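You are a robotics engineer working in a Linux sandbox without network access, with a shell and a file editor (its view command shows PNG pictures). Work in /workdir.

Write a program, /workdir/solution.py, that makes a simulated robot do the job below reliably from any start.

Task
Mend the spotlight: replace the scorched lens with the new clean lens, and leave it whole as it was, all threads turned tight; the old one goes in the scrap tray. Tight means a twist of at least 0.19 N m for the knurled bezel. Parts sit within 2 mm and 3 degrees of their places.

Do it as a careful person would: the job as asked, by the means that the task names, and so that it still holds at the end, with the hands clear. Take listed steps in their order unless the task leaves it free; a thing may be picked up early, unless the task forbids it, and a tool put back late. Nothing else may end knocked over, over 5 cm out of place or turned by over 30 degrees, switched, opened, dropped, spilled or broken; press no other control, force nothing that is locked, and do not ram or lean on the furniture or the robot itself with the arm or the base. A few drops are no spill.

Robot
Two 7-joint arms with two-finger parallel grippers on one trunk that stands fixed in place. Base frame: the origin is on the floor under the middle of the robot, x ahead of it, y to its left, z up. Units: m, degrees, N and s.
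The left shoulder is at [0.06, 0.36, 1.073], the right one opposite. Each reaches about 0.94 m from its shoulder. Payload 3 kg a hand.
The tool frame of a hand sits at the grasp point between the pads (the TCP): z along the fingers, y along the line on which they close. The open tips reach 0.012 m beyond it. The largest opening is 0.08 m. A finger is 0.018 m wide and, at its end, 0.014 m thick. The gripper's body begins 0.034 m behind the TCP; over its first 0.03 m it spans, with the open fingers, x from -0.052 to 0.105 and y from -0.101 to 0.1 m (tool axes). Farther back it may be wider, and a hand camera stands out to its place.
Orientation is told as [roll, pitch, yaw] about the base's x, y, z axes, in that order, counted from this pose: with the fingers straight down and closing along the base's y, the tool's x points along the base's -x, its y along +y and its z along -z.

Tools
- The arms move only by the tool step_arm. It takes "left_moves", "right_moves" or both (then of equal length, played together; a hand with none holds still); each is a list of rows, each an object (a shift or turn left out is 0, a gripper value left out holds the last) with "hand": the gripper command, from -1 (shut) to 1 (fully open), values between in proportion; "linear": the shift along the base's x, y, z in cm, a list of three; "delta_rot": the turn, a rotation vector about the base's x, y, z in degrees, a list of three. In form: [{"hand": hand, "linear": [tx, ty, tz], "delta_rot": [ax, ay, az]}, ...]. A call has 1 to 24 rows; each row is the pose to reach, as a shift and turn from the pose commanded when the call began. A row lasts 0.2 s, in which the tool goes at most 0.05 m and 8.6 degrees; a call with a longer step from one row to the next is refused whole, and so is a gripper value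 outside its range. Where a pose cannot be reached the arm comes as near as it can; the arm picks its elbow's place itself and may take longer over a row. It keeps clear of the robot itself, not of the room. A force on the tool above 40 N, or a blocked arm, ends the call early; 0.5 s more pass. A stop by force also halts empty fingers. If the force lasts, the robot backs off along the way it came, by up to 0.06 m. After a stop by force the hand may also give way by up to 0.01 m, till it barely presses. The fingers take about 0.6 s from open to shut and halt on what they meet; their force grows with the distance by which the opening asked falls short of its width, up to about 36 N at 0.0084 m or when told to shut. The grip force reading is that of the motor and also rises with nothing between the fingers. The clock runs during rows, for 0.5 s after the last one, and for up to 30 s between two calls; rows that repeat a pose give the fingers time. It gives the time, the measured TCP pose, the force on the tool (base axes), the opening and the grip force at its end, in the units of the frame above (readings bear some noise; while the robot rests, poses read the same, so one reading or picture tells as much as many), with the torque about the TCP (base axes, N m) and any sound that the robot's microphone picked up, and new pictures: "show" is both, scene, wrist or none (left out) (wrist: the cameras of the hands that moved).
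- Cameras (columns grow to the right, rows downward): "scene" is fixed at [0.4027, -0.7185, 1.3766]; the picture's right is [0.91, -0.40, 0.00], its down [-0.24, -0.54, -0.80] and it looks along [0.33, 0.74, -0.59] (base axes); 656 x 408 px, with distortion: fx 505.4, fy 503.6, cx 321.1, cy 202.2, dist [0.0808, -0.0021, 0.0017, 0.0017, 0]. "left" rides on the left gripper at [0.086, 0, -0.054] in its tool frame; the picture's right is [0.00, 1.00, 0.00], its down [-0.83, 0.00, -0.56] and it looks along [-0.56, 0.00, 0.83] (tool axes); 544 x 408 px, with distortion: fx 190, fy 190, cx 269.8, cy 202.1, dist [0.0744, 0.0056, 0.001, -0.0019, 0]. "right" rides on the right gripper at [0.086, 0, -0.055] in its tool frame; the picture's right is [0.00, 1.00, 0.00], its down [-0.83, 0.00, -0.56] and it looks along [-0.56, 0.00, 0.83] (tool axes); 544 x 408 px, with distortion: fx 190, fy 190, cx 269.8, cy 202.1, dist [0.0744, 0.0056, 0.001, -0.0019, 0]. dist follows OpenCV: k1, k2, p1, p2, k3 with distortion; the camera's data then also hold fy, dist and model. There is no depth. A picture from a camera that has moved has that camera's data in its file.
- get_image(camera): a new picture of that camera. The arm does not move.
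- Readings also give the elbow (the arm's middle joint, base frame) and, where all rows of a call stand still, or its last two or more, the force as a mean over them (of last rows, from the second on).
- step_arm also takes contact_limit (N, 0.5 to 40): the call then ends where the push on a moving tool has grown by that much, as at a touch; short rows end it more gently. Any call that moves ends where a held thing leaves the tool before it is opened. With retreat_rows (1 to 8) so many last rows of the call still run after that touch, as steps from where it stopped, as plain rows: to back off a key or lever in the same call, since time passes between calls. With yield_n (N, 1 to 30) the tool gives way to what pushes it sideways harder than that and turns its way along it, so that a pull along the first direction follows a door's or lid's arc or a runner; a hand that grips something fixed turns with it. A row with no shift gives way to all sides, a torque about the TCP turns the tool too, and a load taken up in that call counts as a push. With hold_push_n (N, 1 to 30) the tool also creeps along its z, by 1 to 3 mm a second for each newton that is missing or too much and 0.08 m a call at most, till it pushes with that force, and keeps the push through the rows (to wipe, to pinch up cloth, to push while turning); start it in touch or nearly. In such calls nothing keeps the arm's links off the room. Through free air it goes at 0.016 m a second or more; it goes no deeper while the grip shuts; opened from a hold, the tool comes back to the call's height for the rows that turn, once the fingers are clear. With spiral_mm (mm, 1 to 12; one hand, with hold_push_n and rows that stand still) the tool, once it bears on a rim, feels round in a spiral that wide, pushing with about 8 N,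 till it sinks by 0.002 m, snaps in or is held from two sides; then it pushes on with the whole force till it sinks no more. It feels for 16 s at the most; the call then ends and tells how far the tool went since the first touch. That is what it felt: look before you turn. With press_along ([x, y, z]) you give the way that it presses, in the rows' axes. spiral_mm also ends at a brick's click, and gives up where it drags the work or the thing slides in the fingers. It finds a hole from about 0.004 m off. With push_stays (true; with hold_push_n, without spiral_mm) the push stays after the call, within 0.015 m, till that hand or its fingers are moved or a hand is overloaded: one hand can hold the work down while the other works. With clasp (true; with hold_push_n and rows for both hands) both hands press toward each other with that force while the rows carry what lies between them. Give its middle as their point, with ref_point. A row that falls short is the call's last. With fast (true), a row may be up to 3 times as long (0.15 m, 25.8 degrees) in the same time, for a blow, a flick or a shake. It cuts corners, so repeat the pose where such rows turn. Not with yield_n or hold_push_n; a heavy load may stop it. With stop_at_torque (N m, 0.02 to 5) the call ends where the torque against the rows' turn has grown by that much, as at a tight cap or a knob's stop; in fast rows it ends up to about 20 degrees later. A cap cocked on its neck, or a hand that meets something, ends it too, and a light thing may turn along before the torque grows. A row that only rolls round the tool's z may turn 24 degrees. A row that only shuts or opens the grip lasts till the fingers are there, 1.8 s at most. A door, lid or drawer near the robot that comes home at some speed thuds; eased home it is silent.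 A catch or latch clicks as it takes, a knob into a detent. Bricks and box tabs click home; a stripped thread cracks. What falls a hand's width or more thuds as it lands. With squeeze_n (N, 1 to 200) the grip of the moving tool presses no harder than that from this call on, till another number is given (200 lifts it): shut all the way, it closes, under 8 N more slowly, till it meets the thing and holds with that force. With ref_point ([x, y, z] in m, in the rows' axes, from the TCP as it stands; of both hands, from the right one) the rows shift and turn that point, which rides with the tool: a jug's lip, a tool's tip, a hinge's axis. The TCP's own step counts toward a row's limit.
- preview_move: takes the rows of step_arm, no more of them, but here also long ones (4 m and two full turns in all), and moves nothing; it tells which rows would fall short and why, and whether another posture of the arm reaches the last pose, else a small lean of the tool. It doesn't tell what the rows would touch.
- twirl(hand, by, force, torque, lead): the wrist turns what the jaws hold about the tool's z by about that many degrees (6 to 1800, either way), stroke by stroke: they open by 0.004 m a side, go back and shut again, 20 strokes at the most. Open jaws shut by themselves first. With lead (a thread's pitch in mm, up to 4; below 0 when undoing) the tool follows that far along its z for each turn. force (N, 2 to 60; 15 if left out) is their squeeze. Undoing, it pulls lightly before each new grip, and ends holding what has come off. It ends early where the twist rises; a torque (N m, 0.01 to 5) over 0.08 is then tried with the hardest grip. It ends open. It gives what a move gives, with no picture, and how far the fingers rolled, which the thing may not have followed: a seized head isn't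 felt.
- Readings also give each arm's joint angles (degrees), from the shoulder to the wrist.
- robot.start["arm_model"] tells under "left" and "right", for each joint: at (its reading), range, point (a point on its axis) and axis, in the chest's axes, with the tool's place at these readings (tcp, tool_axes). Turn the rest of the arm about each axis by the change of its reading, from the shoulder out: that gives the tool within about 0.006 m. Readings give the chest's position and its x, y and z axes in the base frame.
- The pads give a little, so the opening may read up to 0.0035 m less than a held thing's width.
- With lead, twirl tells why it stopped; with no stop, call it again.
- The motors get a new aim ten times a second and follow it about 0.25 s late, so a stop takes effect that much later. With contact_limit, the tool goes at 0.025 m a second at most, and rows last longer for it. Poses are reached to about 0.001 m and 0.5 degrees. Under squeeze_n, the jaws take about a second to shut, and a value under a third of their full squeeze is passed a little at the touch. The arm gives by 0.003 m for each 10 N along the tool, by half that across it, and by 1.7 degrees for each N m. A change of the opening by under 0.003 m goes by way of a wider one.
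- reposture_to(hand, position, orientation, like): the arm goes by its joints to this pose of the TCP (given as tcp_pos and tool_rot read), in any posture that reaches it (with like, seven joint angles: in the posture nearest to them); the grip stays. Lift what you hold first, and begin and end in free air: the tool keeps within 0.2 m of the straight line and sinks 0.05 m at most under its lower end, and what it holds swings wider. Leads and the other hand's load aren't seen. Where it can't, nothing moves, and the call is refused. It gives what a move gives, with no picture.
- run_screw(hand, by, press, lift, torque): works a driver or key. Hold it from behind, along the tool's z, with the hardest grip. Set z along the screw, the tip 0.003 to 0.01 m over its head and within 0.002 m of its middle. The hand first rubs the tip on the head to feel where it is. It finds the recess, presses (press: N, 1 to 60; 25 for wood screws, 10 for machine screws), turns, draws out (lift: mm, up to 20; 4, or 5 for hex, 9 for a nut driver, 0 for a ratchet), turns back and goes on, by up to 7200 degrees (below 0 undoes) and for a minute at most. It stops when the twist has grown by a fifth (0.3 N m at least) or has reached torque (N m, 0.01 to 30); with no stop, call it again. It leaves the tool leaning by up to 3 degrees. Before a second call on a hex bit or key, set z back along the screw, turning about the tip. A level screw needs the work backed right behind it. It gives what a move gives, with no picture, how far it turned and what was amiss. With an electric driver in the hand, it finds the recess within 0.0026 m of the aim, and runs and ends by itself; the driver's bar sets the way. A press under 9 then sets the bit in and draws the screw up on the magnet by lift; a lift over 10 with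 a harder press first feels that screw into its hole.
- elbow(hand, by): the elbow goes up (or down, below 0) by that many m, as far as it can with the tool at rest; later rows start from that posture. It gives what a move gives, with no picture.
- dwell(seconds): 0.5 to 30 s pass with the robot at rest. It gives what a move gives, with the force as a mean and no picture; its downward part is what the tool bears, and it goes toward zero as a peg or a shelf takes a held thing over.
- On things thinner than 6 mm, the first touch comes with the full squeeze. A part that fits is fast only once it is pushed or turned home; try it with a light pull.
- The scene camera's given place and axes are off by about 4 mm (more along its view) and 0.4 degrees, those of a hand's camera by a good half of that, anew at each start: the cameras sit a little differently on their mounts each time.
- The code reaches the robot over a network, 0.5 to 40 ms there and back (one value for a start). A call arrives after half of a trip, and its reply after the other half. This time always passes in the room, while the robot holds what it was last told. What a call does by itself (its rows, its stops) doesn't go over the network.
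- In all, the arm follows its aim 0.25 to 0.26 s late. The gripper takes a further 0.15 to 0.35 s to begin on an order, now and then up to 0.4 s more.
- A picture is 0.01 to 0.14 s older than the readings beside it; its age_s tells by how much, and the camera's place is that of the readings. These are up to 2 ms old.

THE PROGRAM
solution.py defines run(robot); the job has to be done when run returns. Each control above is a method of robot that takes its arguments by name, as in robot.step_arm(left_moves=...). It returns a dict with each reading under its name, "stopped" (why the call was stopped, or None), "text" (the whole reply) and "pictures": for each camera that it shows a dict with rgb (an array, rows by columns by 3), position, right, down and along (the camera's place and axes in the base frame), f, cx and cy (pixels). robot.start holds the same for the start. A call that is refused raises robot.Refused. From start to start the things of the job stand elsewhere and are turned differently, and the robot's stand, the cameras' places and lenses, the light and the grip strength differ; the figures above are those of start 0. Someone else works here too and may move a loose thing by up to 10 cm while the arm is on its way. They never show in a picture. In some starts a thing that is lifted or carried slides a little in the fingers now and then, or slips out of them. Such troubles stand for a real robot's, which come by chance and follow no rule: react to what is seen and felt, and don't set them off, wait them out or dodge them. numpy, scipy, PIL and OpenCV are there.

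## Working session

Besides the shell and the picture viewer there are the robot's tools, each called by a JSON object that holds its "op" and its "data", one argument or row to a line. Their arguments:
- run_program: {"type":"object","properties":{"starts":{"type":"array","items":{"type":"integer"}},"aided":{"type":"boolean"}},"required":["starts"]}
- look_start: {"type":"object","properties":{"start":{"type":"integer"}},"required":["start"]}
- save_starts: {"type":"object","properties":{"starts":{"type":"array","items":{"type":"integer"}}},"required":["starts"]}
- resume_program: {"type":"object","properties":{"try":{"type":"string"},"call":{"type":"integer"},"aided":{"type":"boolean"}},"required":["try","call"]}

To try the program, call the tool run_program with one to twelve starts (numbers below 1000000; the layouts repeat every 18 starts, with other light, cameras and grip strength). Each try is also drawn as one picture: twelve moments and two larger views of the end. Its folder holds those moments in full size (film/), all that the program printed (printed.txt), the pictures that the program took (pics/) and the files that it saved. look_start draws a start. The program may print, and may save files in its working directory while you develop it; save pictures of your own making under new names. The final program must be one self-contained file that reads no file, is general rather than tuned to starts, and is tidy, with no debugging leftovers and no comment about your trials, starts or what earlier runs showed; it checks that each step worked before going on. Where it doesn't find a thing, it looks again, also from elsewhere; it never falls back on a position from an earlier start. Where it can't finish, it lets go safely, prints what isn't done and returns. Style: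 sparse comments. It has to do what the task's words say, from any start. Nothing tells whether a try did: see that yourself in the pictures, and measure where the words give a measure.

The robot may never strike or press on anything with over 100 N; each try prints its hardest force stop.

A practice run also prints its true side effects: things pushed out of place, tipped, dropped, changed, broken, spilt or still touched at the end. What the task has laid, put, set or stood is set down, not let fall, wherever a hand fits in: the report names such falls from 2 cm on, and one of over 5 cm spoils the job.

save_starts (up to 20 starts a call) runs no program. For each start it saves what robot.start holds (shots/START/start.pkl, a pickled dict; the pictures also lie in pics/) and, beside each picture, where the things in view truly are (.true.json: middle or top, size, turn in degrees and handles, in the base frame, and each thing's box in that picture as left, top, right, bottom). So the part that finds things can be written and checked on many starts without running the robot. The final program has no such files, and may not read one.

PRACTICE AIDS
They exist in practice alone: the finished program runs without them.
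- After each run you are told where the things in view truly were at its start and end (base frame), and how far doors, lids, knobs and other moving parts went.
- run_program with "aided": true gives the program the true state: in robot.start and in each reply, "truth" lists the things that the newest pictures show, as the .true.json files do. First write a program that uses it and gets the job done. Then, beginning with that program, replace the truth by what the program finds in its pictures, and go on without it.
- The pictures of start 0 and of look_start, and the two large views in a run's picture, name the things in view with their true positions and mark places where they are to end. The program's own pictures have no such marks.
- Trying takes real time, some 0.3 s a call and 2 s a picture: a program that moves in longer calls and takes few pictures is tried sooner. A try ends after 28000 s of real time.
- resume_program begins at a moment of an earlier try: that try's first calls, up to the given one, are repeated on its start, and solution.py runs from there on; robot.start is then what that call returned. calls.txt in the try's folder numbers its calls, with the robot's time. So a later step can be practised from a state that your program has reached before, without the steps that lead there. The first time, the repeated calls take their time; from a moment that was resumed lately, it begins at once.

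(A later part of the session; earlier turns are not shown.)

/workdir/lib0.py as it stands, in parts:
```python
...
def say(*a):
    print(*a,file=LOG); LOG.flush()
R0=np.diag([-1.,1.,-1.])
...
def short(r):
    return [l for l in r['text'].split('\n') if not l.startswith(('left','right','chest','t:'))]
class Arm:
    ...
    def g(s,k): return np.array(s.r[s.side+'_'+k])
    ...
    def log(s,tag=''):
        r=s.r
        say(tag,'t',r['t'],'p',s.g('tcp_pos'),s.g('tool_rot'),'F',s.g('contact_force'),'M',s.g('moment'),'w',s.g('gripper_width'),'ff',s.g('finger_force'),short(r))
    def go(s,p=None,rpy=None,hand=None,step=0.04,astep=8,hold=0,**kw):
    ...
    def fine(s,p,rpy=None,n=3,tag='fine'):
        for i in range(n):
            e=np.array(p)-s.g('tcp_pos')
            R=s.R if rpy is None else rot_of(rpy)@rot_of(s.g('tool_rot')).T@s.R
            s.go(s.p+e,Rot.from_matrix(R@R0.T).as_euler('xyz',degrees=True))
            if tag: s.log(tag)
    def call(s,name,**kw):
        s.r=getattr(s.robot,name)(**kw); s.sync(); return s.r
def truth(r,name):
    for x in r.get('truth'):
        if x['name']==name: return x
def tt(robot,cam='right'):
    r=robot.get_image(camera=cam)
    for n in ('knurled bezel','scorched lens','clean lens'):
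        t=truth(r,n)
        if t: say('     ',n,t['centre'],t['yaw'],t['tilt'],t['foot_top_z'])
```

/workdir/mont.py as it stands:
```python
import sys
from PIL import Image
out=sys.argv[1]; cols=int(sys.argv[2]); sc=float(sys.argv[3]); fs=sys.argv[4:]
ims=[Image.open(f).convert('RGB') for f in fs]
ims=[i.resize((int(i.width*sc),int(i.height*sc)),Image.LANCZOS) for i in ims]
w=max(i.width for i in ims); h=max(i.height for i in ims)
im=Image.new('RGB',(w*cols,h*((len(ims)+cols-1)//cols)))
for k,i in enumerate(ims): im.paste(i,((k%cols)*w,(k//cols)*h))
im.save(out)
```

```bash
cd /workdir; d=$(ls -d runs/* | tail -1); grep -v -e clean -e scorched $d/log.txt | cut -c1-290; tail -1 $d/calls.txt
```

```text
down t 184.8 p [ 0.7648 -0.0098  0.8363] [ 0.  -0.3  0. ] F [ 0.4 -0.2  0.2] M [-0.01  0.01  0.  ] w 0.041 ff 21.3 ['']
spiral t 190.2 p [ 0.7644 -0.0102  0.8365] [ 0.3 -0.7  1.3] F [1.4 0.5 0.3] M [ 0.01  0.02 -0.02] w 0.041 ff 20.8 ['the right tool went since the first touch: [-0.0007, -0.0001, 0.0002]', 'stopped in row 3 (right hand): it sank and bears again, or is held from two sides; the commanded pose
 t 191.3 p [ 0.7644 -0.0101  0.8365] [ 0.3 -0.7  1.3] F [ 0.  -0.2 -0.3] M [ 0.02 -0.01  0.04] w 0.0597 ff 0.0 []
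 t 192.6 p [ 0.764  -0.0104  0.8589] [-0.3  0.2  0. ] F [-0.3 -0.7 -0.4] M [0.   0.   0.04] w 0.08 ff 0.0 []
      knurled bezel [0.63, -0.03, 0.753] 91.0 0 [0.74, 0.765]
fine t 195.7 p [ 0.6304 -0.0303  0.754 ] [ 0.2 -0.2  0. ] F [0.1 0.3 1.2] M [-0.03 -0.02  0.02] w 0.08 ff 0.0 []
grip t 198.6 p [ 0.6305 -0.0301  0.7541] [ 0.2 -0.2  0. ] F [-0.4 -0.5 -0.5] M [ 0.01  0.01 -0.01] w 0.0586 ff 20.5 []
 t 201.9 p [ 0.7633 -0.0105  0.8581] [ 0.3 -0.3  0. ] F [-0.2  0.4  0.4] M [ 0.01  0.   -0.01] w 0.0586 ff 20.9 []
      knurled bezel [0.763, -0.011, 0.857] 91.0 0 [0.844, 0.869]
== 0 0 k=3 t 205.4 p [ 0.7659 -0.0093  0.8554] [ 0.2 -0.2  0. ] F [-0.6 -0.7 -0.3] M [-0.02  0.01  0.02] w 0.0586 ff 21.1 []
down t 209.6 p [ 0.7652 -0.0098  0.8324] [ 0.2 -0.2  0. ] F [ 0.1  0.8 -0.2] M [-0.06 -0.01 -0.02] w 0.0586 ff 20.8 ['']
      knurled bezel [0.765, -0.01, 0.831] 91.0 0 [0.818, 0.843]
spiral t 211.8 p [ 0.7652 -0.0098  0.8324] [ 0.2 -0.3 -0.1] F [ 0.1 -1.   0.1] M [-0.1  -0.12  0.03] w 0.0586 ff 20.8 ['the right tool went since the first touch: [0.0, 0.0, 0.0]', 'stopped in row 3 (right hand): it sank and bears again, or is held from two sides; the commanded pose is now
      knurled bezel [0.765, -0.01, 0.831] 91.0 0 [0.818, 0.843]
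up t 214.0 p [ 0.7646 -0.0101  0.8558] [ 0.2 -0.2  0. ] F [ 0.2  0.3 -0.5] M [-0.01  0.02 -0.01] w 0.0586 ff 21.2 []
== 0 1 k=3 t 217.5 p [ 0.7648 -0.0083  0.8557] [ 0.2 -0.2  0. ] F [0.2 0.4 0. ] M [0.02 0.02 0.  ] w 0.0586 ff 21.1 []
down t 221.1 p [ 0.7655 -0.0086  0.8384] [ 0.2 -0.2  0. ] F [-0.8  0.7  0.3] M [-0.04 -0.01 -0.01] w 0.0586 ff 21.4 ['']
      knurled bezel [0.765, -0.009, 0.837] 91.0 0 [0.824, 0.849]
spiral t 224.9 p [ 0.7648 -0.01    0.8326] [ 0.3 -0.3  0. ] F [0.8 1.  1.6] M [-0.03 -0.03  0.  ] w 0.0586 ff 21.2 ['the right tool went since the first touch: [-0.0009, -0.0014, -0.0058]', 'stopped in row 3 (right hand): it sank and bears again, or is held from two sides; the commanded po
      knurled bezel [0.765, -0.01, 0.831] 92.0 0 [0.818, 0.843]
up t 226.1 p [ 0.7648 -0.01    0.8326] [ 0.3 -0.3  0. ] F [ 0.6 -0.8 -1.1] M [0.03 0.04 0.01] w 0.0586 ff 21.4 ["stopped in row 3 (right hand): the force on the tool changed by as much as was asked; the commanded pose now lies on the row's line, as far along as the tool got"]
== 1 0 k=3 t 229.7 p [ 0.7661 -0.0107  0.8557] [ 0.3 -0.3  0. ] F [ 0.1 -0.3 -0.8] M [-0.01  0.01 -0.03] w 0.0586 ff 20.7 []
down t 233.0 p [ 0.7662 -0.0106  0.8409] [ 0.3 -0.3  0. ] F [-0.1  0.3  0. ] M [0.01 0.   0.02] w 0.0586 ff 20.8 ['']
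      knurled bezel [0.767, -0.011, 0.837] 92.0 1 [0.824, 0.85]
spiral t 240.3 p [ 0.7646 -0.01    0.8345] [ 0.  -0.1 -0.9] F [-0.5 -0.7  0.3] M [ 0.    0.02 -0.02] w 0.0588 ff 20.7 ['the right tool went since the first touch: [-0.0018, 0.0005, -0.0064]', 'stopped in row 3 (right hand): it sank and bears again, or is held from two sides; the commanded 
      knurled bezel [0.765, -0.01, 0.831] 92.0 0 [0.818, 0.843]
up t 242.4 p [ 0.7647 -0.0099  0.8563] [ 0.  -0.1 -0.8] F [-0.7  0.   0. ] M [0.   0.   0.02] w 0.0588 ff 20.5 []
== 0 -2 k=3 t 246.0 p [ 0.7653 -0.0121  0.855 ] [ 0.  -0.1 -0.8] F [ 0.8  0.1 -0.6] M [-0.01 -0.02  0.01] w 0.0588 ff 21.1 []
down t 249.3 p [ 0.7655 -0.0121  0.8404] [ 0.  -0.1 -0.8] F [ 0.2 -0.5  0.5] M [ 0.03  0.03 -0.01] w 0.0588 ff 20.9 ['']
      knurled bezel [0.766, -0.012, 0.837] 92.0 0 [0.824, 0.849]
spiral t 254.5 p [ 0.7651 -0.0101  0.8342] [ 0.  -1.2 -0.9] F [-0.4 -0.6 -0.4] M [ 0.    0.01 -0.01] w 0.0588 ff 20.5 ['the right tool went since the first touch: [-0.0006, 0.0019, -0.0063]', 'stopped in row 3 (right hand): it sank and bears again, or is held from two sides; the commanded 
      knurled bezel [0.765, -0.01, 0.831] 93.0 0 [0.818, 0.843]
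up t 255.7 p [ 0.7651 -0.0101  0.8342] [ 0.  -1.1 -0.9] F [-0.4  1.2 -1.4] M [0.03 0.07 0.05] w 0.0588 ff 20.2 ["stopped in row 4 (right hand): the force on the tool changed by as much as was asked; the commanded pose now lies on the row's line, as far along as the tool got"]
== -2 0 k=3 t 259.4 p [ 0.764  -0.0102  0.8358] [-0.1 -1.1 -0.9] F [ 7.   2.1 -1.1] M [ 0.03 -0.06  0.01] w 0.0588 ff 20.3 ['stops so far: 1, the hardest at 40 N']
down t 260.8 p [ 0.764  -0.0102  0.835 ] [ 0.  -1.3 -0.9] F [ 4.2  1.4 -1.1] M [ 0.01 -0.07 -0.01] w 0.0588 ff 21.0 ['']
      knurled bezel [0.765, -0.01, 0.831] 93.0 0 [0.818, 0.844]
spiral t 271.5 p [ 0.7666 -0.0096  0.8338] [ 0.  -1.  -0.4] F [-0.6 -1.9  1.2] M [-0.02 -0.04  0.01] w 0.0568 ff 21.1 ['the right tool went since the first touch: [0.0026, 0.0005, -0.0011]', 'stops so far: 1, the hardest at 40 N', 'stopped in row 3 (right hand): it sank and bears again, or
      knurled bezel [0.765, -0.01, 0.831] 104.0 0 [0.818, 0.844]
up t 273.6 p [ 0.7663 -0.0093  0.8553] [ 0.  -0.9 -0.4] F [-0.9 -0.5 -0.4] M [-0.03 -0.02 -0.01] w 0.0568 ff 20.4 ['stops so far: 1, the hardest at 40 N']
== 0 4 k=1 t 275.0 p [ 0.7652 -0.0059  0.856 ] [ 0.  -0.9 -0.4] F [-0.3 -0.5 -0.7] M [-0.02  0.01  0.  ] w 0.0568 ff 20.6 ['stops so far: 1, the hardest at 40 N']
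down t 278.4 p [ 0.7649 -0.0061  0.8398] [ 0.  -1.  -0.4] F [0.1 0.5 0.2] M [ 0.01 -0.02 -0.02] w 0.0568 ff 20.7 ['']
      knurled bezel [0.764, -0.006, 0.837] 104.0 0 [0.824, 0.849]
spiral t 288.6 p [ 0.7655 -0.01    0.834 ] [ 0.  -1.  -0.5] F [0.8 0.5 1.3] M [ 0.01 -0.03  0.  ] w 0.0568 ff 21.1 ['the right tool went since the first touch: [0.0005, -0.004, -0.0056]', 'stops so far: 1, the hardest at 40 N', 'stopped in row 3 (right hand): it sank and bears again, or is
      knurled bezel [0.765, -0.01, 0.831] 105.0 0 [0.818, 0.843]
up t 289.8 p [ 0.7656 -0.01    0.8338] [ 0.  -1.  -0.5] F [0.9 1.8 0.3] M [-0.02 -0.06 -0.03] w 0.0568 ff 20.8 ['stops so far: 1, the hardest at 40 N', "stopped in row 4 (right hand): the force on the tool changed by as much as was asked; the commanded pose now lies on the row's line, as f
== 4 0 k=3 t 293.3 p [ 0.7691 -0.0096  0.8559] [ 0.  -1.  -0.5] F [-0.8 -0.1 -0.4] M [ 0.03 -0.02  0.01] w 0.0564 ff 20.2 ['stops so far: 1, the hardest at 40 N']
down t 295.3 p [ 0.7693 -0.0106  0.8512] [ 0.  -1.  -0.5] F [ 0.4 -0.4  0.9] M [ 0.    0.02 -0.01] w 0.0564 ff 20.7 ['']
      knurled bezel [0.769, -0.01, 0.847] 104.0 1 [0.834, 0.86]
spiral t 299.3 p [ 0.7669 -0.0101  0.8359] [ 0.  -0.6 -0.4] F [-0.6  0.6  1. ] M [ 0.   -0.03 -0.01] w 0.0564 ff 21.1 ['the right tool went since the first touch: [-0.0023, 0.0004, -0.0152]', 'stops so far: 1, the hardest at 40 N', 'stopped in row 3 (right hand): it sank and bears again, o
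      knurled bezel [0.766, -0.01, 0.832] 105.0 4 [0.817, 0.847]
up t 301.2 p [ 0.7669 -0.0098  0.8549] [ 0.  -0.5 -0.3] F [ 0.2  0.6 -1. ] M [0.   0.   0.04] w 0.0564 ff 20.0 ['stops so far: 1, the hardest at 40 N']
      knurled bezel [0.766, -0.01, 0.851] 105.0 4 [0.836, 0.866]
146 301.2 s get_image
```

```bash
cd /workdir; grep -n " 211.8 " runs/007_start3/calls.txt; cat lib0.py > solution.py; cat >> solution.py <<'E'
def run(robot):
    r=robot.start
    b=np.array([0.765,-0.01])
    A=Arm(robot,'right',r)
    A.call('twirl',hand='right',by=1400,force=15,lead=2.0); A.log('twirl'); say(A.g('joint angles'))
    tt(robot)
    A.go(hand=-1,squeeze_n=200); A.log('grip')
    A.r=robot.dwell(seconds=2); A.log('dwell')
    for k in range(40):
        yaw=Rot.from_matrix(A.R@R0.T).as_euler('xyz',degrees=True)
        A.go(rpy=yaw-[0,0,1.5],hold=5); A.log('turn')
        if k%4==3: tt(robot)
E
```

```text
86:86 211.8 s step_arm
```

{"op": "resume_program", "data": {
  "try": "007_start3",
  "call": 86,
  "aided": true
}}

```text
start 3: the program ran to its end; ended at 350 s after 54 calls; force stops 0; side effects: ps bezel is still touched; picture: runs/008_start3/film.png
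truly, at the start (base frame, m): clean lens middle [0.668, 0.138, 0.749], turned 85.0 degrees; knurled bezel middle [0.765, -0.01, 0.825], turned -90.0 degrees; scorched lens middle [0.765, -0.01, 0.827], turned -90.0 degrees; scrap top [0.669, -0.17, 0.744], turned -70.0 degrees; yellow plug middle [0.629, -0.302, 0.746], turned -90.0 degrees; red plug middle [0.585, -0.359, 0.746], turned -90.0 degrees; red tape gun middle [0.734, 0.256, 0.769], turned 2.0 degrees; scrap tray middle [0.669, -0.17, 0.752], turned -70.0 degrees; blue plug middle [0.673, -0.314, 0.746], turned -90.0 degrees; glow paint jar middle [0.67, 0.38, 0.767], turned -90.0 degrees; green plug middle [0.717, -0.352, 0.746], turned -90.0 degrees; cobweb pack middle [0.77, 0.38, 0.758], turned -2.0 degrees; marking tape roll middle [0.87, 0.38, 0.752], turned 0.0 degrees; wall kit carton right bottom flap middle [0.63, 0.52, 0.744], turned to -0.0 degrees (shut 90.0, open 0.0); wall kit carton right wall middle [0.715, 0.52, 0.744], turned to 2.0 degrees (shut 90.0, open 0.0)
truly, at the end (base frame, m): clean lens middle [0.764, -0.01, 0.827], turned 86.0 degrees; knurled bezel middle [0.765, -0.01, 0.825], turned 90.0 degrees; scorched lens middle [0.67, -0.17, 0.753], turned -70.0 degrees; scrap top [0.669, -0.17, 0.744], turned -70.0 degrees; scrap tray middle [0.669, -0.17, 0.752], turned -70.0 degrees; yellow plug middle [0.629, -0.302, 0.746], turned -90.0 degrees; red tape gun middle [0.734, 0.256, 0.769], turned 2.0 degrees; spotlight leaflet middle [1.065, -0.011, 0.873], turned -105.0 degrees; green plug middle [0.717, -0.352, 0.746], turned -90.0 degrees; wall kit carton back bottom flap middle [0.626, 0.55, 0.751], turned to 0.0 degrees (shut 90.0, open 0.0); glow paint jar middle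 [0.67, 0.38, 0.767], turned -90.0 degrees; cobweb pack middle [0.77, 0.38, 0.758], turned -2.0 degrees; marking tape roll middle [0.87, 0.38, 0.752], turned 0.0 degrees
truly, parts that move: wall kit carton right bottom flap turns from 90 (shut) to 0 (open) degrees: -0 at the start, -0 to -0 on the way, -0 at the end; wall kit carton right wall turns from 90 (shut) to 0 (open) degrees: 2 at the start, 2 to 2 on the way, 2 at the end; wall kit carton back bottom flap turns from 90 (shut) to 0 (open) degrees: 0 at the start, 0 to 0 on the way, 0 at the end; wall kit carton back wall turns from 90 (shut) to 0 (open) degrees: 178 at the start, 178 to 178 on the way, 178 at the end
```

```bash
cd /workdir; d=$(ls -d runs/* | tail -1); grep -v -e clean -e scorched $d/log.txt | cut -c1-330; tail -1 $d/calls.txt
```

```text
twirl t 276.4 p [ 0.7655 -0.0091  0.8267] [  0.2   0.1 -80.5] F [ 0.  -1.1 -0.3] M [-0.06  0.01  0.02] w 0.0735 ff 0.0 ['fingers rolled: 980.0', 'strokes: 6']
[ 32.3  64.7 -11.1  53.1  11.3  62.9 102.9]
      knurled bezel [0.765, -0.01, 0.825] -170.0 0 [0.813, 0.838]
grip t 278.1 p [ 0.7649 -0.009   0.8268] [  0.1   0.1 -80.6] F [ 1.5  0.3 -0.2] M [ 0.    0.04 -0.01] w 0.0585 ff 34.9 []
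dwell t 280.6 p [ 0.7649 -0.009   0.8268] [  0.1   0.1 -80.6] F [ 0.9  0.9 -0.8] M [-0.01  0.02 -0.03] w 0.0585 ff 34.6 []
turn t 282.3 p [ 0.7649 -0.009   0.8268] [  0.1   0.1 -82. ] F [-3.  -0.7  1.1] M [ 0.02 -0.05  0.  ] w 0.0585 ff 34.6 []
turn t 284.1 p [ 0.7649 -0.009   0.8268] [  0.1   0.  -83.5] F [-3.5 -0.6  1.3] M [ 0.03  0.15 -0.03] w 0.0585 ff 34.3 []
turn t 285.9 p [ 0.7649 -0.009   0.8268] [  0.1   0.  -85.3] F [-3.5 -1.1 -0.1] M [0.02 0.17 0.01] w 0.0585 ff 35.1 []
turn t 287.6 p [ 0.765  -0.009   0.8268] [  0.2   0.  -86.7] F [-7.4 -3.7  4.6] M [-0.07  0.04  0.04] w 0.0585 ff 35.0 []
      knurled bezel [0.765, -0.01, 0.825] -176.0 0 [0.812, 0.838]
turn t 289.3 p [ 0.765  -0.009   0.8268] [  0.3  -0.1 -88.2] F [-5.5 -2.   1.8] M [0.03 0.   0.  ] w 0.0585 ff 35.1 []
turn t 291.0 p [ 0.765  -0.009   0.8268] [  0.3   0.  -89.7] F [-0.5  0.4  0.6] M [ 0.04 -0.02  0.  ] w 0.0585 ff 35.4 []
turn t 292.7 p [ 0.765  -0.009   0.8268] [  0.3   0.  -91.1] F [ 0.4  0.3 -0.6] M [ 0.01 -0.06  0.01] w 0.0585 ff 35.0 []
turn t 294.4 p [ 0.765  -0.009   0.8268] [  0.3   0.  -92.6] F [ 1.   0.6 -0.5] M [0.01 0.   0.02] w 0.0585 ff 34.7 []
      knurled bezel [0.765, -0.01, 0.825] 178.0 0 [0.812, 0.838]
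turn t 296.1 p [ 0.7651 -0.009   0.8268] [  0.3   0.  -93.9] F [ 0.   0.4 -0.5] M [-0.01  0.    0.01] w 0.0585 ff 35.0 []
turn t 297.8 p [ 0.7651 -0.009   0.8267] [  0.3   0.  -95.4] F [ 0.5 -0.2  0.5] M [0.01 0.01 0.03] w 0.0585 ff 34.7 []
turn t 299.5 p [ 0.7651 -0.009   0.8267] [  0.3   0.  -96.9] F [0.4 0.4 0.1] M [ 0.   -0.01  0.05] w 0.0585 ff 34.8 []
turn t 301.2 p [ 0.7651 -0.009   0.8267] [  0.3   0.  -98.6] F [ 0.1  0.7 -0.6] M [-0.02 -0.02  0.04] w 0.0585 ff 34.9 []
      knurled bezel [0.765, -0.01, 0.825] 172.0 0 [0.812, 0.838]
turn t 302.9 p [ 0.7651 -0.009   0.8267] [   0.3    0.  -100. ] F [1.8 0.2 0.7] M [0.01 0.03 0.05] w 0.0585 ff 34.8 []
turn t 304.6 p [ 0.7652 -0.009   0.8267] [   0.3    0.  -101.8] F [0.5 0.2 0.2] M [-0.03  0.02  0.01] w 0.0585 ff 35.0 []
turn t 306.4 p [ 0.7652 -0.009   0.8267] [   0.3    0.1 -103.3] F [ 1.5  1.1 -0.5] M [ 0.02  0.   -0.01] w 0.0585 ff 35.2 []
turn t 308.1 p [ 0.7652 -0.0091  0.8267] [   0.3    0.1 -104.6] F [-0.6  1.5 -0.7] M [-0.01 -0.01  0.03] w 0.0585 ff 35.1 []
      knurled bezel [0.765, -0.01, 0.825] 166.0 0 [0.812, 0.838]
turn t 309.8 p [ 0.7652 -0.0091  0.8267] [   0.3    0.1 -106.1] F [1.4 0.3 0.7] M [0.03 0.07 0.01] w 0.0585 ff 35.0 []
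turn t 312.2 p [ 0.7653 -0.0091  0.8267] [   0.3    0.1 -107.6] F [ 1.1  1.3 -1.9] M [-0.01 -0.03  0.02] w 0.0585 ff 34.9 []
turn t 313.9 p [ 0.7653 -0.0091  0.8267] [   0.3    0.2 -109.2] F [-1.8 -0.1 -1.2] M [-0.01 -0.02  0.01] w 0.0585 ff 34.6 []
turn t 315.6 p [ 0.7653 -0.0091  0.8267] [   0.2    0.3 -110.5] F [1.  0.2 0.7] M [0.06 0.01 0.01] w 0.0585 ff 34.4 []
      knurled bezel [0.765, -0.01, 0.825] 160.0 0 [0.812, 0.838]
turn t 317.4 p [ 0.7653 -0.0091  0.8268] [   0.1    0.3 -112.2] F [ 0.6  1.2 -3.5] M [ 0.05  0.09 -0.01] w 0.0585 ff 34.8 []
turn t 319.1 p [ 0.7652 -0.0093  0.8265] [   0.5    0.8 -113.1] F [ 7.3  7.  -1.4] M [-0.33 -0.44  0.06] w 0.0585 ff 35.1 []
turn t 320.4 p [ 0.765  -0.0097  0.8264] [   0.6    0.8 -113.8] F [18.9  3.8 -4. ] M [0.31 0.85 0.04] w 0.0585 ff 35.2 []
turn t 321.9 p [ 0.7647 -0.0103  0.8265] [   0.5    1.  -114. ] F [25.3  2.7 -4.5] M [-0.06 -0.04  0.03] w 0.0585 ff 34.9 []
      knurled bezel [0.765, -0.01, 0.825] 154.0 0 [0.812, 0.838]
turn t 323.6 p [ 0.7632 -0.0136  0.8267] [   0.2    1.3 -114.8] F [21.7 -2.9 -3.7] M [0.19 0.42 0.01] w 0.0579 ff 32.1 []
turn t 325.3 p [ 0.7622 -0.0158  0.8266] [   0.6    1.1 -115.6] F [20.1 -4.7 -2.5] M [ 0.2   0.59 -0.08] w 0.0569 ff 28.9 []
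turn t 327.0 p [ 0.7618 -0.0165  0.8265] [   0.6    1.3 -116.3] F [22.3 -2.1 -5.5] M [-0.04  0.13 -0.1 ] w 0.0569 ff 28.8 []
turn t 328.7 p [ 0.7612 -0.017   0.8265] [   0.7    1.6 -116.6] F [28.6 -3.1 -5. ] M [ 0.35  0.48 -0.19] w 0.0569 ff 28.6 []
      knurled bezel [0.765, -0.01, 0.825] 137.0 0 [0.812, 0.838]
turn t 330.4 p [ 0.7604 -0.018   0.8264] [   0.8    1.9 -117.1] F [31.3  1.2 -5.5] M [ 0.14  0.54 -0.19] w 0.0565 ff 28.3 []
turn t 332.1 p [ 0.7591 -0.02    0.8266] [   0.9    2.3 -118. ] F [27.9 -2.5 -7. ] M [ 0.14  0.37 -0.18] w 0.0574 ff 29.2 []
turn t 333.8 p [ 0.7565 -0.0251  0.8267] [   1.     2.  -118.7] F [16.1 -9.4 -1.6] M [-0.05  0.12 -0.29] w 0.0539 ff 33.4 []
turn t 335.5 p [ 0.7556 -0.0257  0.8268] [   1.2    2.5 -119.4] F [19.5 -9.9 -1.1] M [ 0.    0.07 -0.3 ] w 0.0532 ff 31.6 []
      knurled bezel [0.765, -0.01, 0.825] 115.0 0 [0.812, 0.838]
turn t 337.3 p [ 0.7547 -0.027   0.8271] [   1.2    2.6 -119.7] F [ 18.9 -10.1  -1. ] M [ 0.05  0.12 -0.35] w 0.053 ff 30.1 []
turn t 339.7 p [ 0.7515 -0.0324  0.828 ] [   1.2    2.4 -120.2] F [  4.7 -18.6  -0.1] M [-0.07  0.05 -0.14] w 0.0451 ff 33.9 []
turn t 341.4 p [ 0.7508 -0.0329  0.8278] [   1.3    2.6 -120.7] F [  7.1 -17.    0.7] M [ 0.    0.19 -0.19] w 0.0442 ff 30.9 []
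turn t 343.1 p [ 0.7497 -0.0345  0.8279] [   1.3    3.3 -121.1] F [  6.5 -18.1  -0.7] M [-0.04  0.07 -0.25] w 0.0422 ff 32.3 []
      knurled bezel [0.765, -0.01, 0.825] 101.0 0 [0.812, 0.837]
turn t 345.0 p [ 0.7487 -0.0363  0.828 ] [   1.5    3.4 -121.6] F [  9.5 -20.   -4.3] M [-0.1   0.   -0.22] w 0.0375 ff 14.7 []
turn t 346.3 p [ 0.7437 -0.0424  0.8277] [   1.6    2.5 -121.7] F [-1.8 -2.5  0.6] M [-0.01  0.02  0.03] w 0.0002 ff 27.6 ['stopped in row 5 (right hand): the held thing left the tool; the commanded pose is now the measured one']
turn t 348.8 p [ 0.7432 -0.0421  0.8264] [   1.6    2.6 -122.2] F [-0.4 -0.1 -0.6] M [-0.01 -0.02  0.01] w 0.0002 ff 27.1 []
turn t 350.5 p [ 0.7414 -0.0409  0.8269] [   1.7    3.2 -122.8] F [-1.2 -2.   0.5] M [-0.01  0.03 -0.01] w 0.0002 ff 27.7 []
      knurled bezel [0.765, -0.01, 0.825] 90.0 0 [0.812, 0.837]
140 350.5 s get_image
```

```bash
cd /workdir; cat lib0.py > solution.py; cat >> solution.py <<'E'
def run(robot):
    r=robot.start
    b=np.array([0.765,-0.01])
    A=Arm(robot,'right',r)
    A.call('twirl',hand='right',by=400,force=15,lead=2.0); A.log('twirl'); say(A.g('joint angles'))
    tt(robot)
    A.call('twirl',hand='right',by=400,force=15,lead=2.0,torque=0.25); A.log('twirl'); say(A.g('joint angles'))
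    tt(robot)
    A.go([b[0],b[1],0.826],[0,0,60],hand=1)
    A.go(hand=-1,squeeze_n=200); A.log('grip')
    A.r=robot.dwell(seconds=2); A.log('dwell')
    for k in range(36):
        yaw=Rot.from_matrix(A.R@R0.T).as_euler('xyz',degrees=True)
        A.go(rpy=yaw-[0,0,0.7 if k<16 else 2],hold=8); A.log('turn')
        if k%4==3: tt(robot)
E
```

```text
(no output)
```

{"op": "resume_program", "data": {
  "try": "008_start3",
  "call": 87,
  "aided": true
}}

```text
start 3: the program ran to its end; ended at 417 s after 52 calls; force stops 0; side effects: ps bezel is still touched; picture: runs/009_start3/film.png
truly, at the start (base frame, m): clean lens middle [0.668, 0.138, 0.749], turned 85.0 degrees; knurled bezel middle [0.765, -0.01, 0.825], turned -90.0 degrees; scorched lens middle [0.765, -0.01, 0.827], turned -90.0 degrees; scrap top [0.669, -0.17, 0.744], turned -70.0 degrees; yellow plug middle [0.629, -0.302, 0.746], turned -90.0 degrees; red plug middle [0.585, -0.359, 0.746], turned -90.0 degrees; red tape gun middle [0.734, 0.256, 0.769], turned 2.0 degrees; scrap tray middle [0.669, -0.17, 0.752], turned -70.0 degrees; blue plug middle [0.673, -0.314, 0.746], turned -90.0 degrees; glow paint jar middle [0.67, 0.38, 0.767], turned -90.0 degrees; green plug middle [0.717, -0.352, 0.746], turned -90.0 degrees; cobweb pack middle [0.77, 0.38, 0.758], turned -2.0 degrees; marking tape roll middle [0.87, 0.38, 0.752], turned 0.0 degrees; wall kit carton right bottom flap middle [0.63, 0.52, 0.744], turned to -0.0 degrees (shut 90.0, open 0.0); wall kit carton right wall middle [0.715, 0.52, 0.744], turned to 2.0 degrees (shut 90.0, open 0.0)
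truly, at the end (base frame, m): clean lens middle [0.764, -0.01, 0.827], turned 86.0 degrees; knurled bezel middle [0.765, -0.01, 0.825], turned 90.0 degrees; scorched lens middle [0.67, -0.17, 0.753], turned -70.0 degrees; scrap top [0.669, -0.17, 0.744], turned -70.0 degrees; scrap tray middle [0.669, -0.17, 0.752], turned -70.0 degrees; red tape gun middle [0.734, 0.256, 0.769], turned 2.0 degrees; spotlight leaflet middle [1.065, -0.011, 0.873], turned -105.0 degrees; blue plug middle [0.673, -0.314, 0.746], turned -90.0 degrees; yellow plug middle [0.629, -0.302, 0.746], turned -90.0 degrees; green plug middle [0.717, -0.352, 0.746], turned -90.0 degrees; cobweb pack middle [0.77, 0.38, 0.758], turned -2.0 degrees; wall kit carton back bottom flap middle [0.626, 0.55, 0.751], turned to 0.0 degrees (shut 90.0, open 0.0); glow paint jar middle [0.67, 0.38, 0.767], turned -90.0 degrees; marking tape roll middle [0.87, 0.38, 0.752], turned 0.0 degrees; wall kit carton back wall middle [0.715, 0.55, 0.751], turned to 178.0 degrees (shut 90.0, open 0.0)
truly, parts that move: wall kit carton right bottom flap turns from 90 (shut) to 0 (open) degrees: -0 at the start, -0 to -0 on the way, -0 at the end; wall kit carton right wall turns from 90 (shut) to 0 (open) degrees: 2 at the start, 2 to 2 on the way, 2 at the end; wall kit carton back bottom flap turns from 90 (shut) to 0 (open) degrees: 0 at the start, 0 to 0 on the way, 0 at the end; wall kit carton back wall turns from 90 (shut) to 0 (open) degrees: 178 at the start, 178 to 178 on the way, 178 at the end
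```

```bash
cd /workdir; d=$(ls -d runs/* | tail -1); grep -v -e clean -e scorched $d/log.txt | cut -c1-330 | sed -E 's/turn t [0-9.]+ p \[[^]]*\]//'; tail -1 $d/calls.txt
```

```text
twirl t 315.7 p [ 0.7642 -0.0106  0.8267] [ 0.  -1.  39.3] F [ 0.  -1.1 -0.3] M [-0.06  0.01  0.02] w 0.0739 ff 0.0 ['fingers rolled: 118.0', 'strokes: 5', 'stopped: it turns too hard, or the strokes slip, at about 1.59 N m']
[ 22.4  62.8   7.1  56.2  -6.9  60.4 -10.4]
      knurled bezel [0.765, -0.01, 0.825] 93.0 0 [0.812, 0.837]
twirl t 328.5 p [ 0.7642 -0.0106  0.8267] [ 0.1 -1.  37.9] F [ 0.8  0.  -0.2] M [ 0.    0.   -0.01] w 0.0736 ff 0.0 ['fingers rolled: 1.0', 'strokes: 2', 'stopped: the twist at the wrist rose to the torque asked for']
[22.5 62.8  6.8 56.2 -6.7 60.3 -9. ]
      knurled bezel [0.765, -0.01, 0.825] 94.0 0 [0.812, 0.837]
grip t 331.4 p [ 0.7649 -0.0102  0.8258] [-0.2  0.  59.7] F [-0.5 -0.6  0.2] M [-0.02 -0.07  0.03] w 0.0587 ff 34.0 []
dwell t 333.9 p [ 0.7649 -0.0102  0.8258] [-0.2  0.  59.7] F [-0.7  0.8  0.2] M [-0.01 -0.05 -0.01] w 0.0587 ff 34.6 []
 [-0.3  0.  59.6] F [0.8 0.  0.5] M [-0.03 -0.02  0.24] w 0.0587 ff 35.0 []
 [-0.3  0.  59.1] F [ 1.   0.  -0.5] M [-0.04  0.    0.28] w 0.0587 ff 35.3 []
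 [-0.3  0.  58.2] F [ 0.5 -0.1  1.8] M [-0.01  0.03  0.33] w 0.0587 ff 35.1 []
 [-0.3  0.  57.7] F [-1.3 -0.2  1.4] M [ 0.   -0.04  0.33] w 0.0587 ff 35.4 []
      knurled bezel [0.765, -0.01, 0.825] 93.0 0 [0.812, 0.837]
 [-0.3  0.1 56.9] F [-1.5 -0.7  0.6] M [ 0.01 -0.02  0.28] w 0.0587 ff 34.7 []
 [-0.4  0.1 56. ] F [-0.4 -0.2  1.6] M [-0.01 -0.01  0.28] w 0.0582 ff 35.0 []
 [-0.3 -0.2 55.5] F [-1.3 -3.8  0.7] M [-0.13 -0.05  0.3 ] w 0.0582 ff 35.2 []
 [-0.3 -0.1 55. ] F [-0.3 -0.9  0.6] M [-0.04 -0.05  0.47] w 0.0582 ff 34.6 []
      knurled bezel [0.765, -0.01, 0.825] 90.0 0 [0.812, 0.837]
 [-0.3  0.  54.7] F [2.8 1.8 0.2] M [-0.01 -0.04  0.66] w 0.0582 ff 34.8 []
 [-0.2  0.  53.8] F [ 2.   1.2 -1.2] M [0.02 0.03 0.57] w 0.0581 ff 34.3 []
 [-0.2  0.  53.4] F [1.2 0.4 1. ] M [-0.02  0.08  0.68] w 0.0581 ff 34.2 []
 [-0.1  0.  52.2] F [3.2 2.  0. ] M [0.03 0.08 0.46] w 0.0578 ff 33.0 []
      knurled bezel [0.765, -0.01, 0.825] 90.0 0 [0.812, 0.837]
 [-0.1  0.  51.3] F [ 3.6  3.2 -0.1] M [ 0.01 -0.03  0.35] w 0.0579 ff 33.0 []
 [-0.1  0.  50.7] F [5.  3.  0.3] M [-0.05  0.07  0.36] w 0.0578 ff 32.5 []
 [ 0.   0.  49.7] F [3.1 1.6 0.2] M [-0.02  0.06  0.34] w 0.0572 ff 32.3 []
 [-0.1 -0.1 48.9] F [ 4.5  3.5 -0.6] M [-0.02  0.01  0.19] w 0.0573 ff 31.7 []
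      knurled bezel [0.765, -0.01, 0.825] 90.0 0 [0.812, 0.837]
 [ 0.  0. 47.] F [-0.4  0.2  0.6] M [0.   0.01 0.24] w 0.0571 ff 30.4 []
 [ 0.  -0.1 45.5] F [-1.9 -2.   1. ] M [-0.01  0.02  0.56] w 0.0567 ff 29.4 []
 [ 0.  -0.1 44.6] F [ 2.3  0.9 -0.4] M [ 0.06 -0.05  1.14] w 0.0568 ff 29.7 []
 [ 0.  -0.1 42.4] F [1.8 0.9 3.9] M [ 0.   -0.01  1.21] w 0.0572 ff 31.0 []
      knurled bezel [0.765, -0.01, 0.825] 90.0 0 [0.812, 0.837]
 [ 0.  -0.1 40.7] F [ 2.8  0.6 -0.3] M [-0.01  0.02  1.17] w 0.0576 ff 32.3 []
 [ 0.   0.  38.6] F [ 0.9 -0.6  0.3] M [-0.01 -0.01  1.09] w 0.0579 ff 33.8 []
 [ 0.  -0.1 36.2] F [ 0.1 -0.5  0.1] M [-0.03  0.02  1.07] w 0.0587 ff 34.1 []
 [ 0.  -0.1 34.3] F [ 0.2  0.2 -0.4] M [0.03 0.03 1.03] w 0.0584 ff 35.1 []
      knurled bezel [0.765, -0.01, 0.825] 90.0 0 [0.812, 0.837]
 [ 0.   0.  32.1] F [-2.5 -2.   0.7] M [-0.03  0.05  0.96] w 0.0586 ff 35.1 []
 [ 0.  -0.1 29.9] F [ 3.   0.2 -0.2] M [0.02 0.01 0.77] w 0.0587 ff 35.3 []
 [ 0.  -0.2 27.5] F [ 5.5  2.4 -0.4] M [-0.04  0.04  0.62] w 0.0581 ff 34.9 []
 [ 0.  -0.3 25.6] F [-1.5 -0.9 -0.3] M [-0.01  0.02  0.51] w 0.0585 ff 34.8 []
      knurled bezel [0.765, -0.01, 0.825] 90.0 0 [0.812, 0.837]
 [ 0.  -0.3 23.4] F [ 2.4 -0.4  0.1] M [0.03 0.08 0.45] w 0.0582 ff 34.1 []
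 [ 0.  -0.3 21.5] F [ 1.5 -0.5  0.9] M [-0.02  0.02  0.44] w 0.058 ff 33.1 []
 [ 0.1 -0.3 18.8] F [3.9 0.6 0.4] M [0.03 0.05 0.16] w 0.0574 ff 31.4 []
 [ 0.1 -0.3 17.2] F [ 0.9 -0.5  0.1] M [0.   0.02 0.2 ] w 0.0573 ff 30.5 []
      knurled bezel [0.765, -0.01, 0.825] 90.0 0 [0.812, 0.837]
 [ 0.1 -0.3 15.5] F [-1.8 -1.6  1.4] M [-0.05  0.05  0.57] w 0.0568 ff 28.9 []
 [ 0.1 -0.1 14.3] F [-0.5 -1.7  1.5] M [-0.1   0.12  0.94] w 0.0569 ff 29.5 []
 [ 0.  -0.1 12.5] F [-0.7 -0.7  1.2] M [-0.03  0.07  1.  ] w 0.0574 ff 31.3 []
 [ 0.  -0.1 10.8] F [ 1.4 -0.4  0.2] M [-0.11  0.1   1.18] w 0.0577 ff 32.4 []
      knurled bezel [0.765, -0.01, 0.825] 90.0 0 [0.812, 0.837]
139 417.0 s get_image
```

```bash
cd /workdir; cat lib0.py > solution.py; cat >> solution.py <<'E'
def run(robot):
    r=robot.start
    b=np.array([0.765,-0.01])
    A=Arm(robot,'right',r)
    A.go(hand=1)
    A.go([b[0],b[1],0.826],[0,0,0],hand=1)
    A.go([b[0],b[1],0.826],[0,0,100],hand=1)
    A.fine([b[0],b[1],0.826],[0,0,100],1)
    A.go(hand=-1,squeeze_n=200); A.log('grip')
    A.go(rpy=[0,0,50]); A.log('turn')
    def rec():
        r=robot.dwell(seconds=1); t=truth(robot.get_image(camera='right'),'knurled bezel')
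        say(A.g('tool_rot')[2],'Mz',A.g('moment')[2],r['right_moment'][2],'w',A.g('gripper_width'),'yaw',t['yaw'],short(A.r))
    rec()
    for k in range(19):
        yaw=Rot.from_matrix(A.R@R0.T).as_euler('xyz',degrees=True)
        A.go(rpy=yaw-[0,0,3],hold=6); rec()
    say('back')
    for k in range(10):
        yaw=Rot.from_matrix(A.R@R0.T).as_euler('xyz',degrees=True)
        A.go(rpy=yaw+[0,0,3],hold=6); rec()
E
```

```text
(no output)
```

{"op": "resume_program", "data": {
  "try": "008_start3",
  "call": 87,
  "aided": true
}}

```text
start 3: the program ran to its end; ended at 390 s after 95 calls; force stops 0; side effects: ps bezel is still touched; picture: runs/010_start3/film.png
truly, at the start (base frame, m): clean lens middle [0.668, 0.138, 0.749], turned 85.0 degrees; knurled bezel middle [0.765, -0.01, 0.825], turned -90.0 degrees; scorched lens middle [0.765, -0.01, 0.827], turned -90.0 degrees; scrap top [0.669, -0.17, 0.744], turned -70.0 degrees; yellow plug middle [0.629, -0.302, 0.746], turned -90.0 degrees; red plug middle [0.585, -0.359, 0.746], turned -90.0 degrees; red tape gun middle [0.734, 0.256, 0.769], turned 2.0 degrees; scrap tray middle [0.669, -0.17, 0.752], turned -70.0 degrees; blue plug middle [0.673, -0.314, 0.746], turned -90.0 degrees; glow paint jar middle [0.67, 0.38, 0.767], turned -90.0 degrees; green plug middle [0.717, -0.352, 0.746], turned -90.0 degrees; cobweb pack middle [0.77, 0.38, 0.758], turned -2.0 degrees; marking tape roll middle [0.87, 0.38, 0.752], turned 0.0 degrees; wall kit carton right bottom flap middle [0.63, 0.52, 0.744], turned to -0.0 degrees (shut 90.0, open 0.0); wall kit carton right wall middle [0.715, 0.52, 0.744], turned to 2.0 degrees (shut 90.0, open 0.0)
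truly, at the end (base frame, m): clean lens middle [0.764, -0.01, 0.827], turned 86.0 degrees; knurled bezel middle [0.765, -0.01, 0.825], turned 119.0 degrees; scorched lens middle [0.67, -0.17, 0.753], turned -70.0 degrees; scrap top [0.669, -0.17, 0.744], turned -70.0 degrees; scrap tray middle [0.669, -0.17, 0.752], turned -70.0 degrees; red tape gun middle [0.734, 0.256, 0.769], turned 2.0 degrees; spotlight leaflet middle [1.065, -0.011, 0.873], turned -105.0 degrees; blue plug middle [0.673, -0.314, 0.746], turned -90.0 degrees; yellow plug middle [0.629, -0.302, 0.746], turned -90.0 degrees; green plug middle [0.717, -0.352, 0.746], turned -90.0 degrees; cobweb pack middle [0.77, 0.38, 0.758], turned -2.0 degrees; wall kit carton back bottom flap middle [0.626, 0.55, 0.751], turned to 0.0 degrees (shut 90.0, open 0.0); glow paint jar middle [0.67, 0.38, 0.767], turned -90.0 degrees; marking tape roll middle [0.87, 0.38, 0.752], turned 0.0 degrees; wall kit carton back wall middle [0.715, 0.55, 0.751], turned to 178.0 degrees (shut 90.0, open 0.0)
truly, parts that move: wall kit carton right bottom flap turns from 90 (shut) to 0 (open) degrees: -0 at the start, -0 to -0 on the way, -0 at the end; wall kit carton right wall turns from 90 (shut) to 0 (open) degrees: 2 at the start, 2 to 2 on the way, 2 at the end; wall kit carton back bottom flap turns from 90 (shut) to 0 (open) degrees: 0 at the start, 0 to 0 on the way, 0 at the end; wall kit carton back wall turns from 90 (shut) to 0 (open) degrees: 178 at the start, 178 to 178 on the way, 178 at the end
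```

```bash
cd /workdir; d=$(ls -d runs/* | tail -1); cut -c1-200 $d/log.txt
```

```text
fine t 283.9 p [ 0.7643 -0.0098  0.8261] [ 0.1  0.  99.8] F [-0.1  0.4 -0.2] M [-0.01 -0.03 -0.02] w 0.0797 ff 0.0 []
grip t 285.5 p [ 0.765  -0.0096  0.8266] [ 0.   0.  99.8] F [0.7 0.  1.2] M [-0.03 -0.01 -0.02] w 0.0585 ff 34.2 []
turn t 287.4 p [ 0.7654 -0.0097  0.8264] [ 0.   0.  49.6] F [0.7 0.4 0. ] M [-0.03  0.03 -0.02] w 0.0585 ff 35.0 []
49.6 Mz -0.02 -0.05 w 0.0585 yaw 140.0 []
46.8 Mz 0.01 -0.01 w 0.0585 yaw 137.0 []
44.0 Mz 0.03 -0.01 w 0.0585 yaw 134.0 []
40.9 Mz 0.03 0.0 w 0.0585 yaw 131.0 []
37.8 Mz -0.01 -0.03 w 0.0585 yaw 128.0 []
34.8 Mz 0.03 0.02 w 0.0585 yaw 125.0 []
32.0 Mz -0.01 0.02 w 0.0585 yaw 122.0 []
29.0 Mz 0.04 0.02 w 0.0585 yaw 119.0 []
26.0 Mz 0.05 0.08 w 0.0585 yaw 116.0 []
23.2 Mz 0.07 0.09 w 0.0585 yaw 113.0 []
19.9 Mz 0.1 0.09 w 0.0585 yaw 110.0 []
17.4 Mz 0.18 0.2 w 0.0585 yaw 107.0 []
14.2 Mz 0.25 0.21 w 0.0585 yaw 104.0 []
11.3 Mz 0.23 0.27 w 0.0585 yaw 102.0 []
8.2 Mz 0.31 0.31 w 0.0585 yaw 98.0 []
5.5 Mz 0.26 0.3 w 0.0585 yaw 96.0 []
2.3 Mz 0.36 0.24 w 0.0585 yaw 93.0 []
-0.1 Mz 0.54 0.35 w 0.0585 yaw 90.0 []
-3.1 Mz 0.6 0.57 w 0.0584 yaw 90.0 []
-6.0 Mz 0.51 0.55 w 0.0582 yaw 90.0 []
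back
-4.9 Mz -0.32 -0.3 w 0.0582 yaw 91.0 []
-1.7 Mz -0.28 -0.28 w 0.0582 yaw 95.0 []
1.1 Mz -0.3 -0.28 w 0.0582 yaw 97.0 []
4.5 Mz -0.22 -0.23 w 0.0582 yaw 101.0 []
7.5 Mz -0.2 -0.21 w 0.0582 yaw 104.0 []
10.3 Mz -0.15 -0.16 w 0.0582 yaw 107.0 []
13.4 Mz -0.09 -0.15 w 0.0582 yaw 110.0 []
16.6 Mz -0.08 -0.08 w 0.0582 yaw 113.0 []
19.7 Mz -0.01 -0.04 w 0.0582 yaw 116.0 []
22.8 Mz 0.0 0.02 w 0.0582 yaw 119.0 []
```

```bash
cd /workdir; cat lib0.py > solution.py; cat >> solution.py <<'E'
def run(robot):
    r=robot.start
    c=np.array(r['pictures']['scene']['position']); al=np.array(r['pictures']['scene']['along'])
    say(c,al)
    L=Arm(robot,'left',r); A=Arm(robot,'right',r)
    L.go([0.4,0.5,1.1])
    for yaw in (-24,66,156):
        A.go([0.62,-0.25,1.12],[0,0,yaw]); 
        # tool x, y level with the picture plane
        A.go(show='scene'); A.log()
    A.go([0.62,-0.25,1.1],[0,0,0])
    for tag,rows in (('far',[{'linear':[25,25,-33]}]),('far lean',[{'linear':[20,22,-34],'delta_rot':[0,-20,0]}])):
        p=robot.preview_move(right_moves=rows); say(tag,{k:v for k,v in p.items() if k!='pictures'})
    R=Rot.from_rotvec(np.array([0.9147,-0.4042,0])*-36,degrees=True)
    for yaw in (-24,66,156):
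        e=(R*Rot.from_euler('z',yaw,degrees=True)).as_euler('xyz',degrees=True)
        A.go([0.56,-0.36,1.05],e); A.go(show='scene'); A.log()
E
```

```text
(no output)
```

{"op": "run_program", "data": {
  "starts": [0]
}}

```text
start 0: the program ran to its end; ended at 26 s after 16 calls; force stops 0; side effects: none; picture: runs/011_start0/film.png
truly, at the start (base frame, m): clean lens middle [0.786, 0.0, 0.749], turned 145.0 degrees; knurled bezel middle [0.765, -0.11, 0.825], turned -90.0 degrees; scorched lens middle [0.765, -0.11, 0.827], turned -90.0 degrees; scrap top [0.66, -0.25, 0.744], turned -91.0 degrees; scrap tray middle [0.66, -0.25, 0.752], turned -91.0 degrees; yellow plug middle [0.629, -0.402, 0.746], turned -90.0 degrees; red plug middle [0.585, -0.459, 0.746], turned -90.0 degrees; blue plug middle [0.673, -0.414, 0.746], turned -90.0 degrees; glow paint jar middle [0.67, 0.28, 0.767], turned -90.0 degrees; red tape gun middle [0.734, 0.156, 0.769], turned 2.0 degrees; green plug middle [0.717, -0.452, 0.746], turned -90.0 degrees
truly, at the end (base frame, m): clean lens middle [0.786, 0.0, 0.749], turned 145.0 degrees; knurled bezel middle [0.765, -0.11, 0.825], turned -90.0 degrees; scorched lens middle [0.765, -0.11, 0.827], turned -90.0 degrees; scrap top [0.66, -0.25, 0.744], turned -91.0 degrees; yellow plug middle [0.629, -0.402, 0.746], turned -90.0 degrees; red plug middle [0.585, -0.459, 0.746], turned -90.0 degrees; blue plug middle [0.673, -0.414, 0.746], turned -90.0 degrees; scrap tray middle [0.66, -0.25, 0.752], turned -91.0 degrees; green plug middle [0.717, -0.452, 0.746], turned -90.0 degrees; wall kit carton back bottom flap middle [0.626, 0.45, 0.751], turned to 0.0 degrees (shut 90.0, open 0.0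); wall kit carton right bottom flap middle [0.63, 0.42, 0.744], turned to -0.0 degrees (shut 90.0, open 0.0); wall kit carton front bottom flap middle [0.626, 0.6, 0.742], turned to 0.0 degrees (shut 90.0, open 0.0); wall kit carton left bottom flap middle [0.63, 0.63, 0.748], turned to 0.0 degrees (shut 90.0, open 0.0)
truly, parts that move: wall kit carton back bottom flap turns from 90 (shut) to 0 (open) degrees: 0 at the start, 0 to 0 on the way, 0 at the end; wall kit carton right bottom flap turns from 90 (shut) to 0 (open) degrees: -0 at the start, -0 to -0 on the way, -0 at the end; wall kit carton front bottom flap turns from 90 (shut) to 0 (open) degrees: 0 at the start, 0 to 0 on the way, 0 at the end; wall kit carton left bottom flap turns from 90 (shut) to 0 (open) degrees: 0 at the start, 0 to 0 on the way, 0 at the end
```

```bash
cd /workdir; d=$(ls -d runs/* | tail -1); cut -c1-700 $d/log.txt; python3 mont.py tmp/a.png 3 0.85 $(ls $d/pics/*scene.png | tail -6)
```

```text
[ 0.4027 -0.7185  1.3766] [ 0.3252  0.7359 -0.5939]
 t 4.9 p [ 0.6199 -0.2516  1.1214] [  0.2   0.1 -23.9] F [0.7 0.4 0.2] M [-0.03  0.01 -0.01] w 0.0799 ff 0.0 []
 t 8.6 p [ 0.6201 -0.2504  1.1204] [ 0.1 -0.1 66. ] F [ 0.   0.5 -0.5] M [-0.03  0.05 -0.02] w 0.0799 ff 0.1 []
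 t 12.2 p [ 0.6198 -0.2505  1.12  ] [  0.1  -0.1 155.8] F [-0.5 -0.5 -0.2] M [-0.02  0.    0.  ] w 0.0799 ff 0.0 []
far {'stopped': None, 'text': 'right hand would fall short: row 1 (row 1: the arm is stretched; short by 0.116 m and 0.0 degrees; no clear posture reaches the last pose from here)', 'right hand would fall short': 'row 1 (row 1: the arm is stretched; short by 0.116 m and 0.0 degrees; no clear posture reaches the last pose from here)'}
far lean {'stopped': None, 'text': 'every row is in reach', 'every row is in reach': ''}
 t 19.1 p [ 0.5617 -0.3601  1.0511] [-36.   -0.3 -23.9] F [0.7 0.3 0.5] M [0.01 0.01 0.01] w 0.0799 ff 0.0 []
 t 22.8 p [ 0.5597 -0.3601  1.0501] [-0.1 36.  66. ] F [ 0.   0.3 -0.3] M [ 0.04 -0.01  0.  ] w 0.0799 ff 0.1 []
 t 26.4 p [ 0.5605 -0.3596  1.0502] [ 36.   0. 156.] F [-0.5  0.6  0. ] M [-0.02  0.02  0.  ] w 0.0799 ff 0.1 []
```

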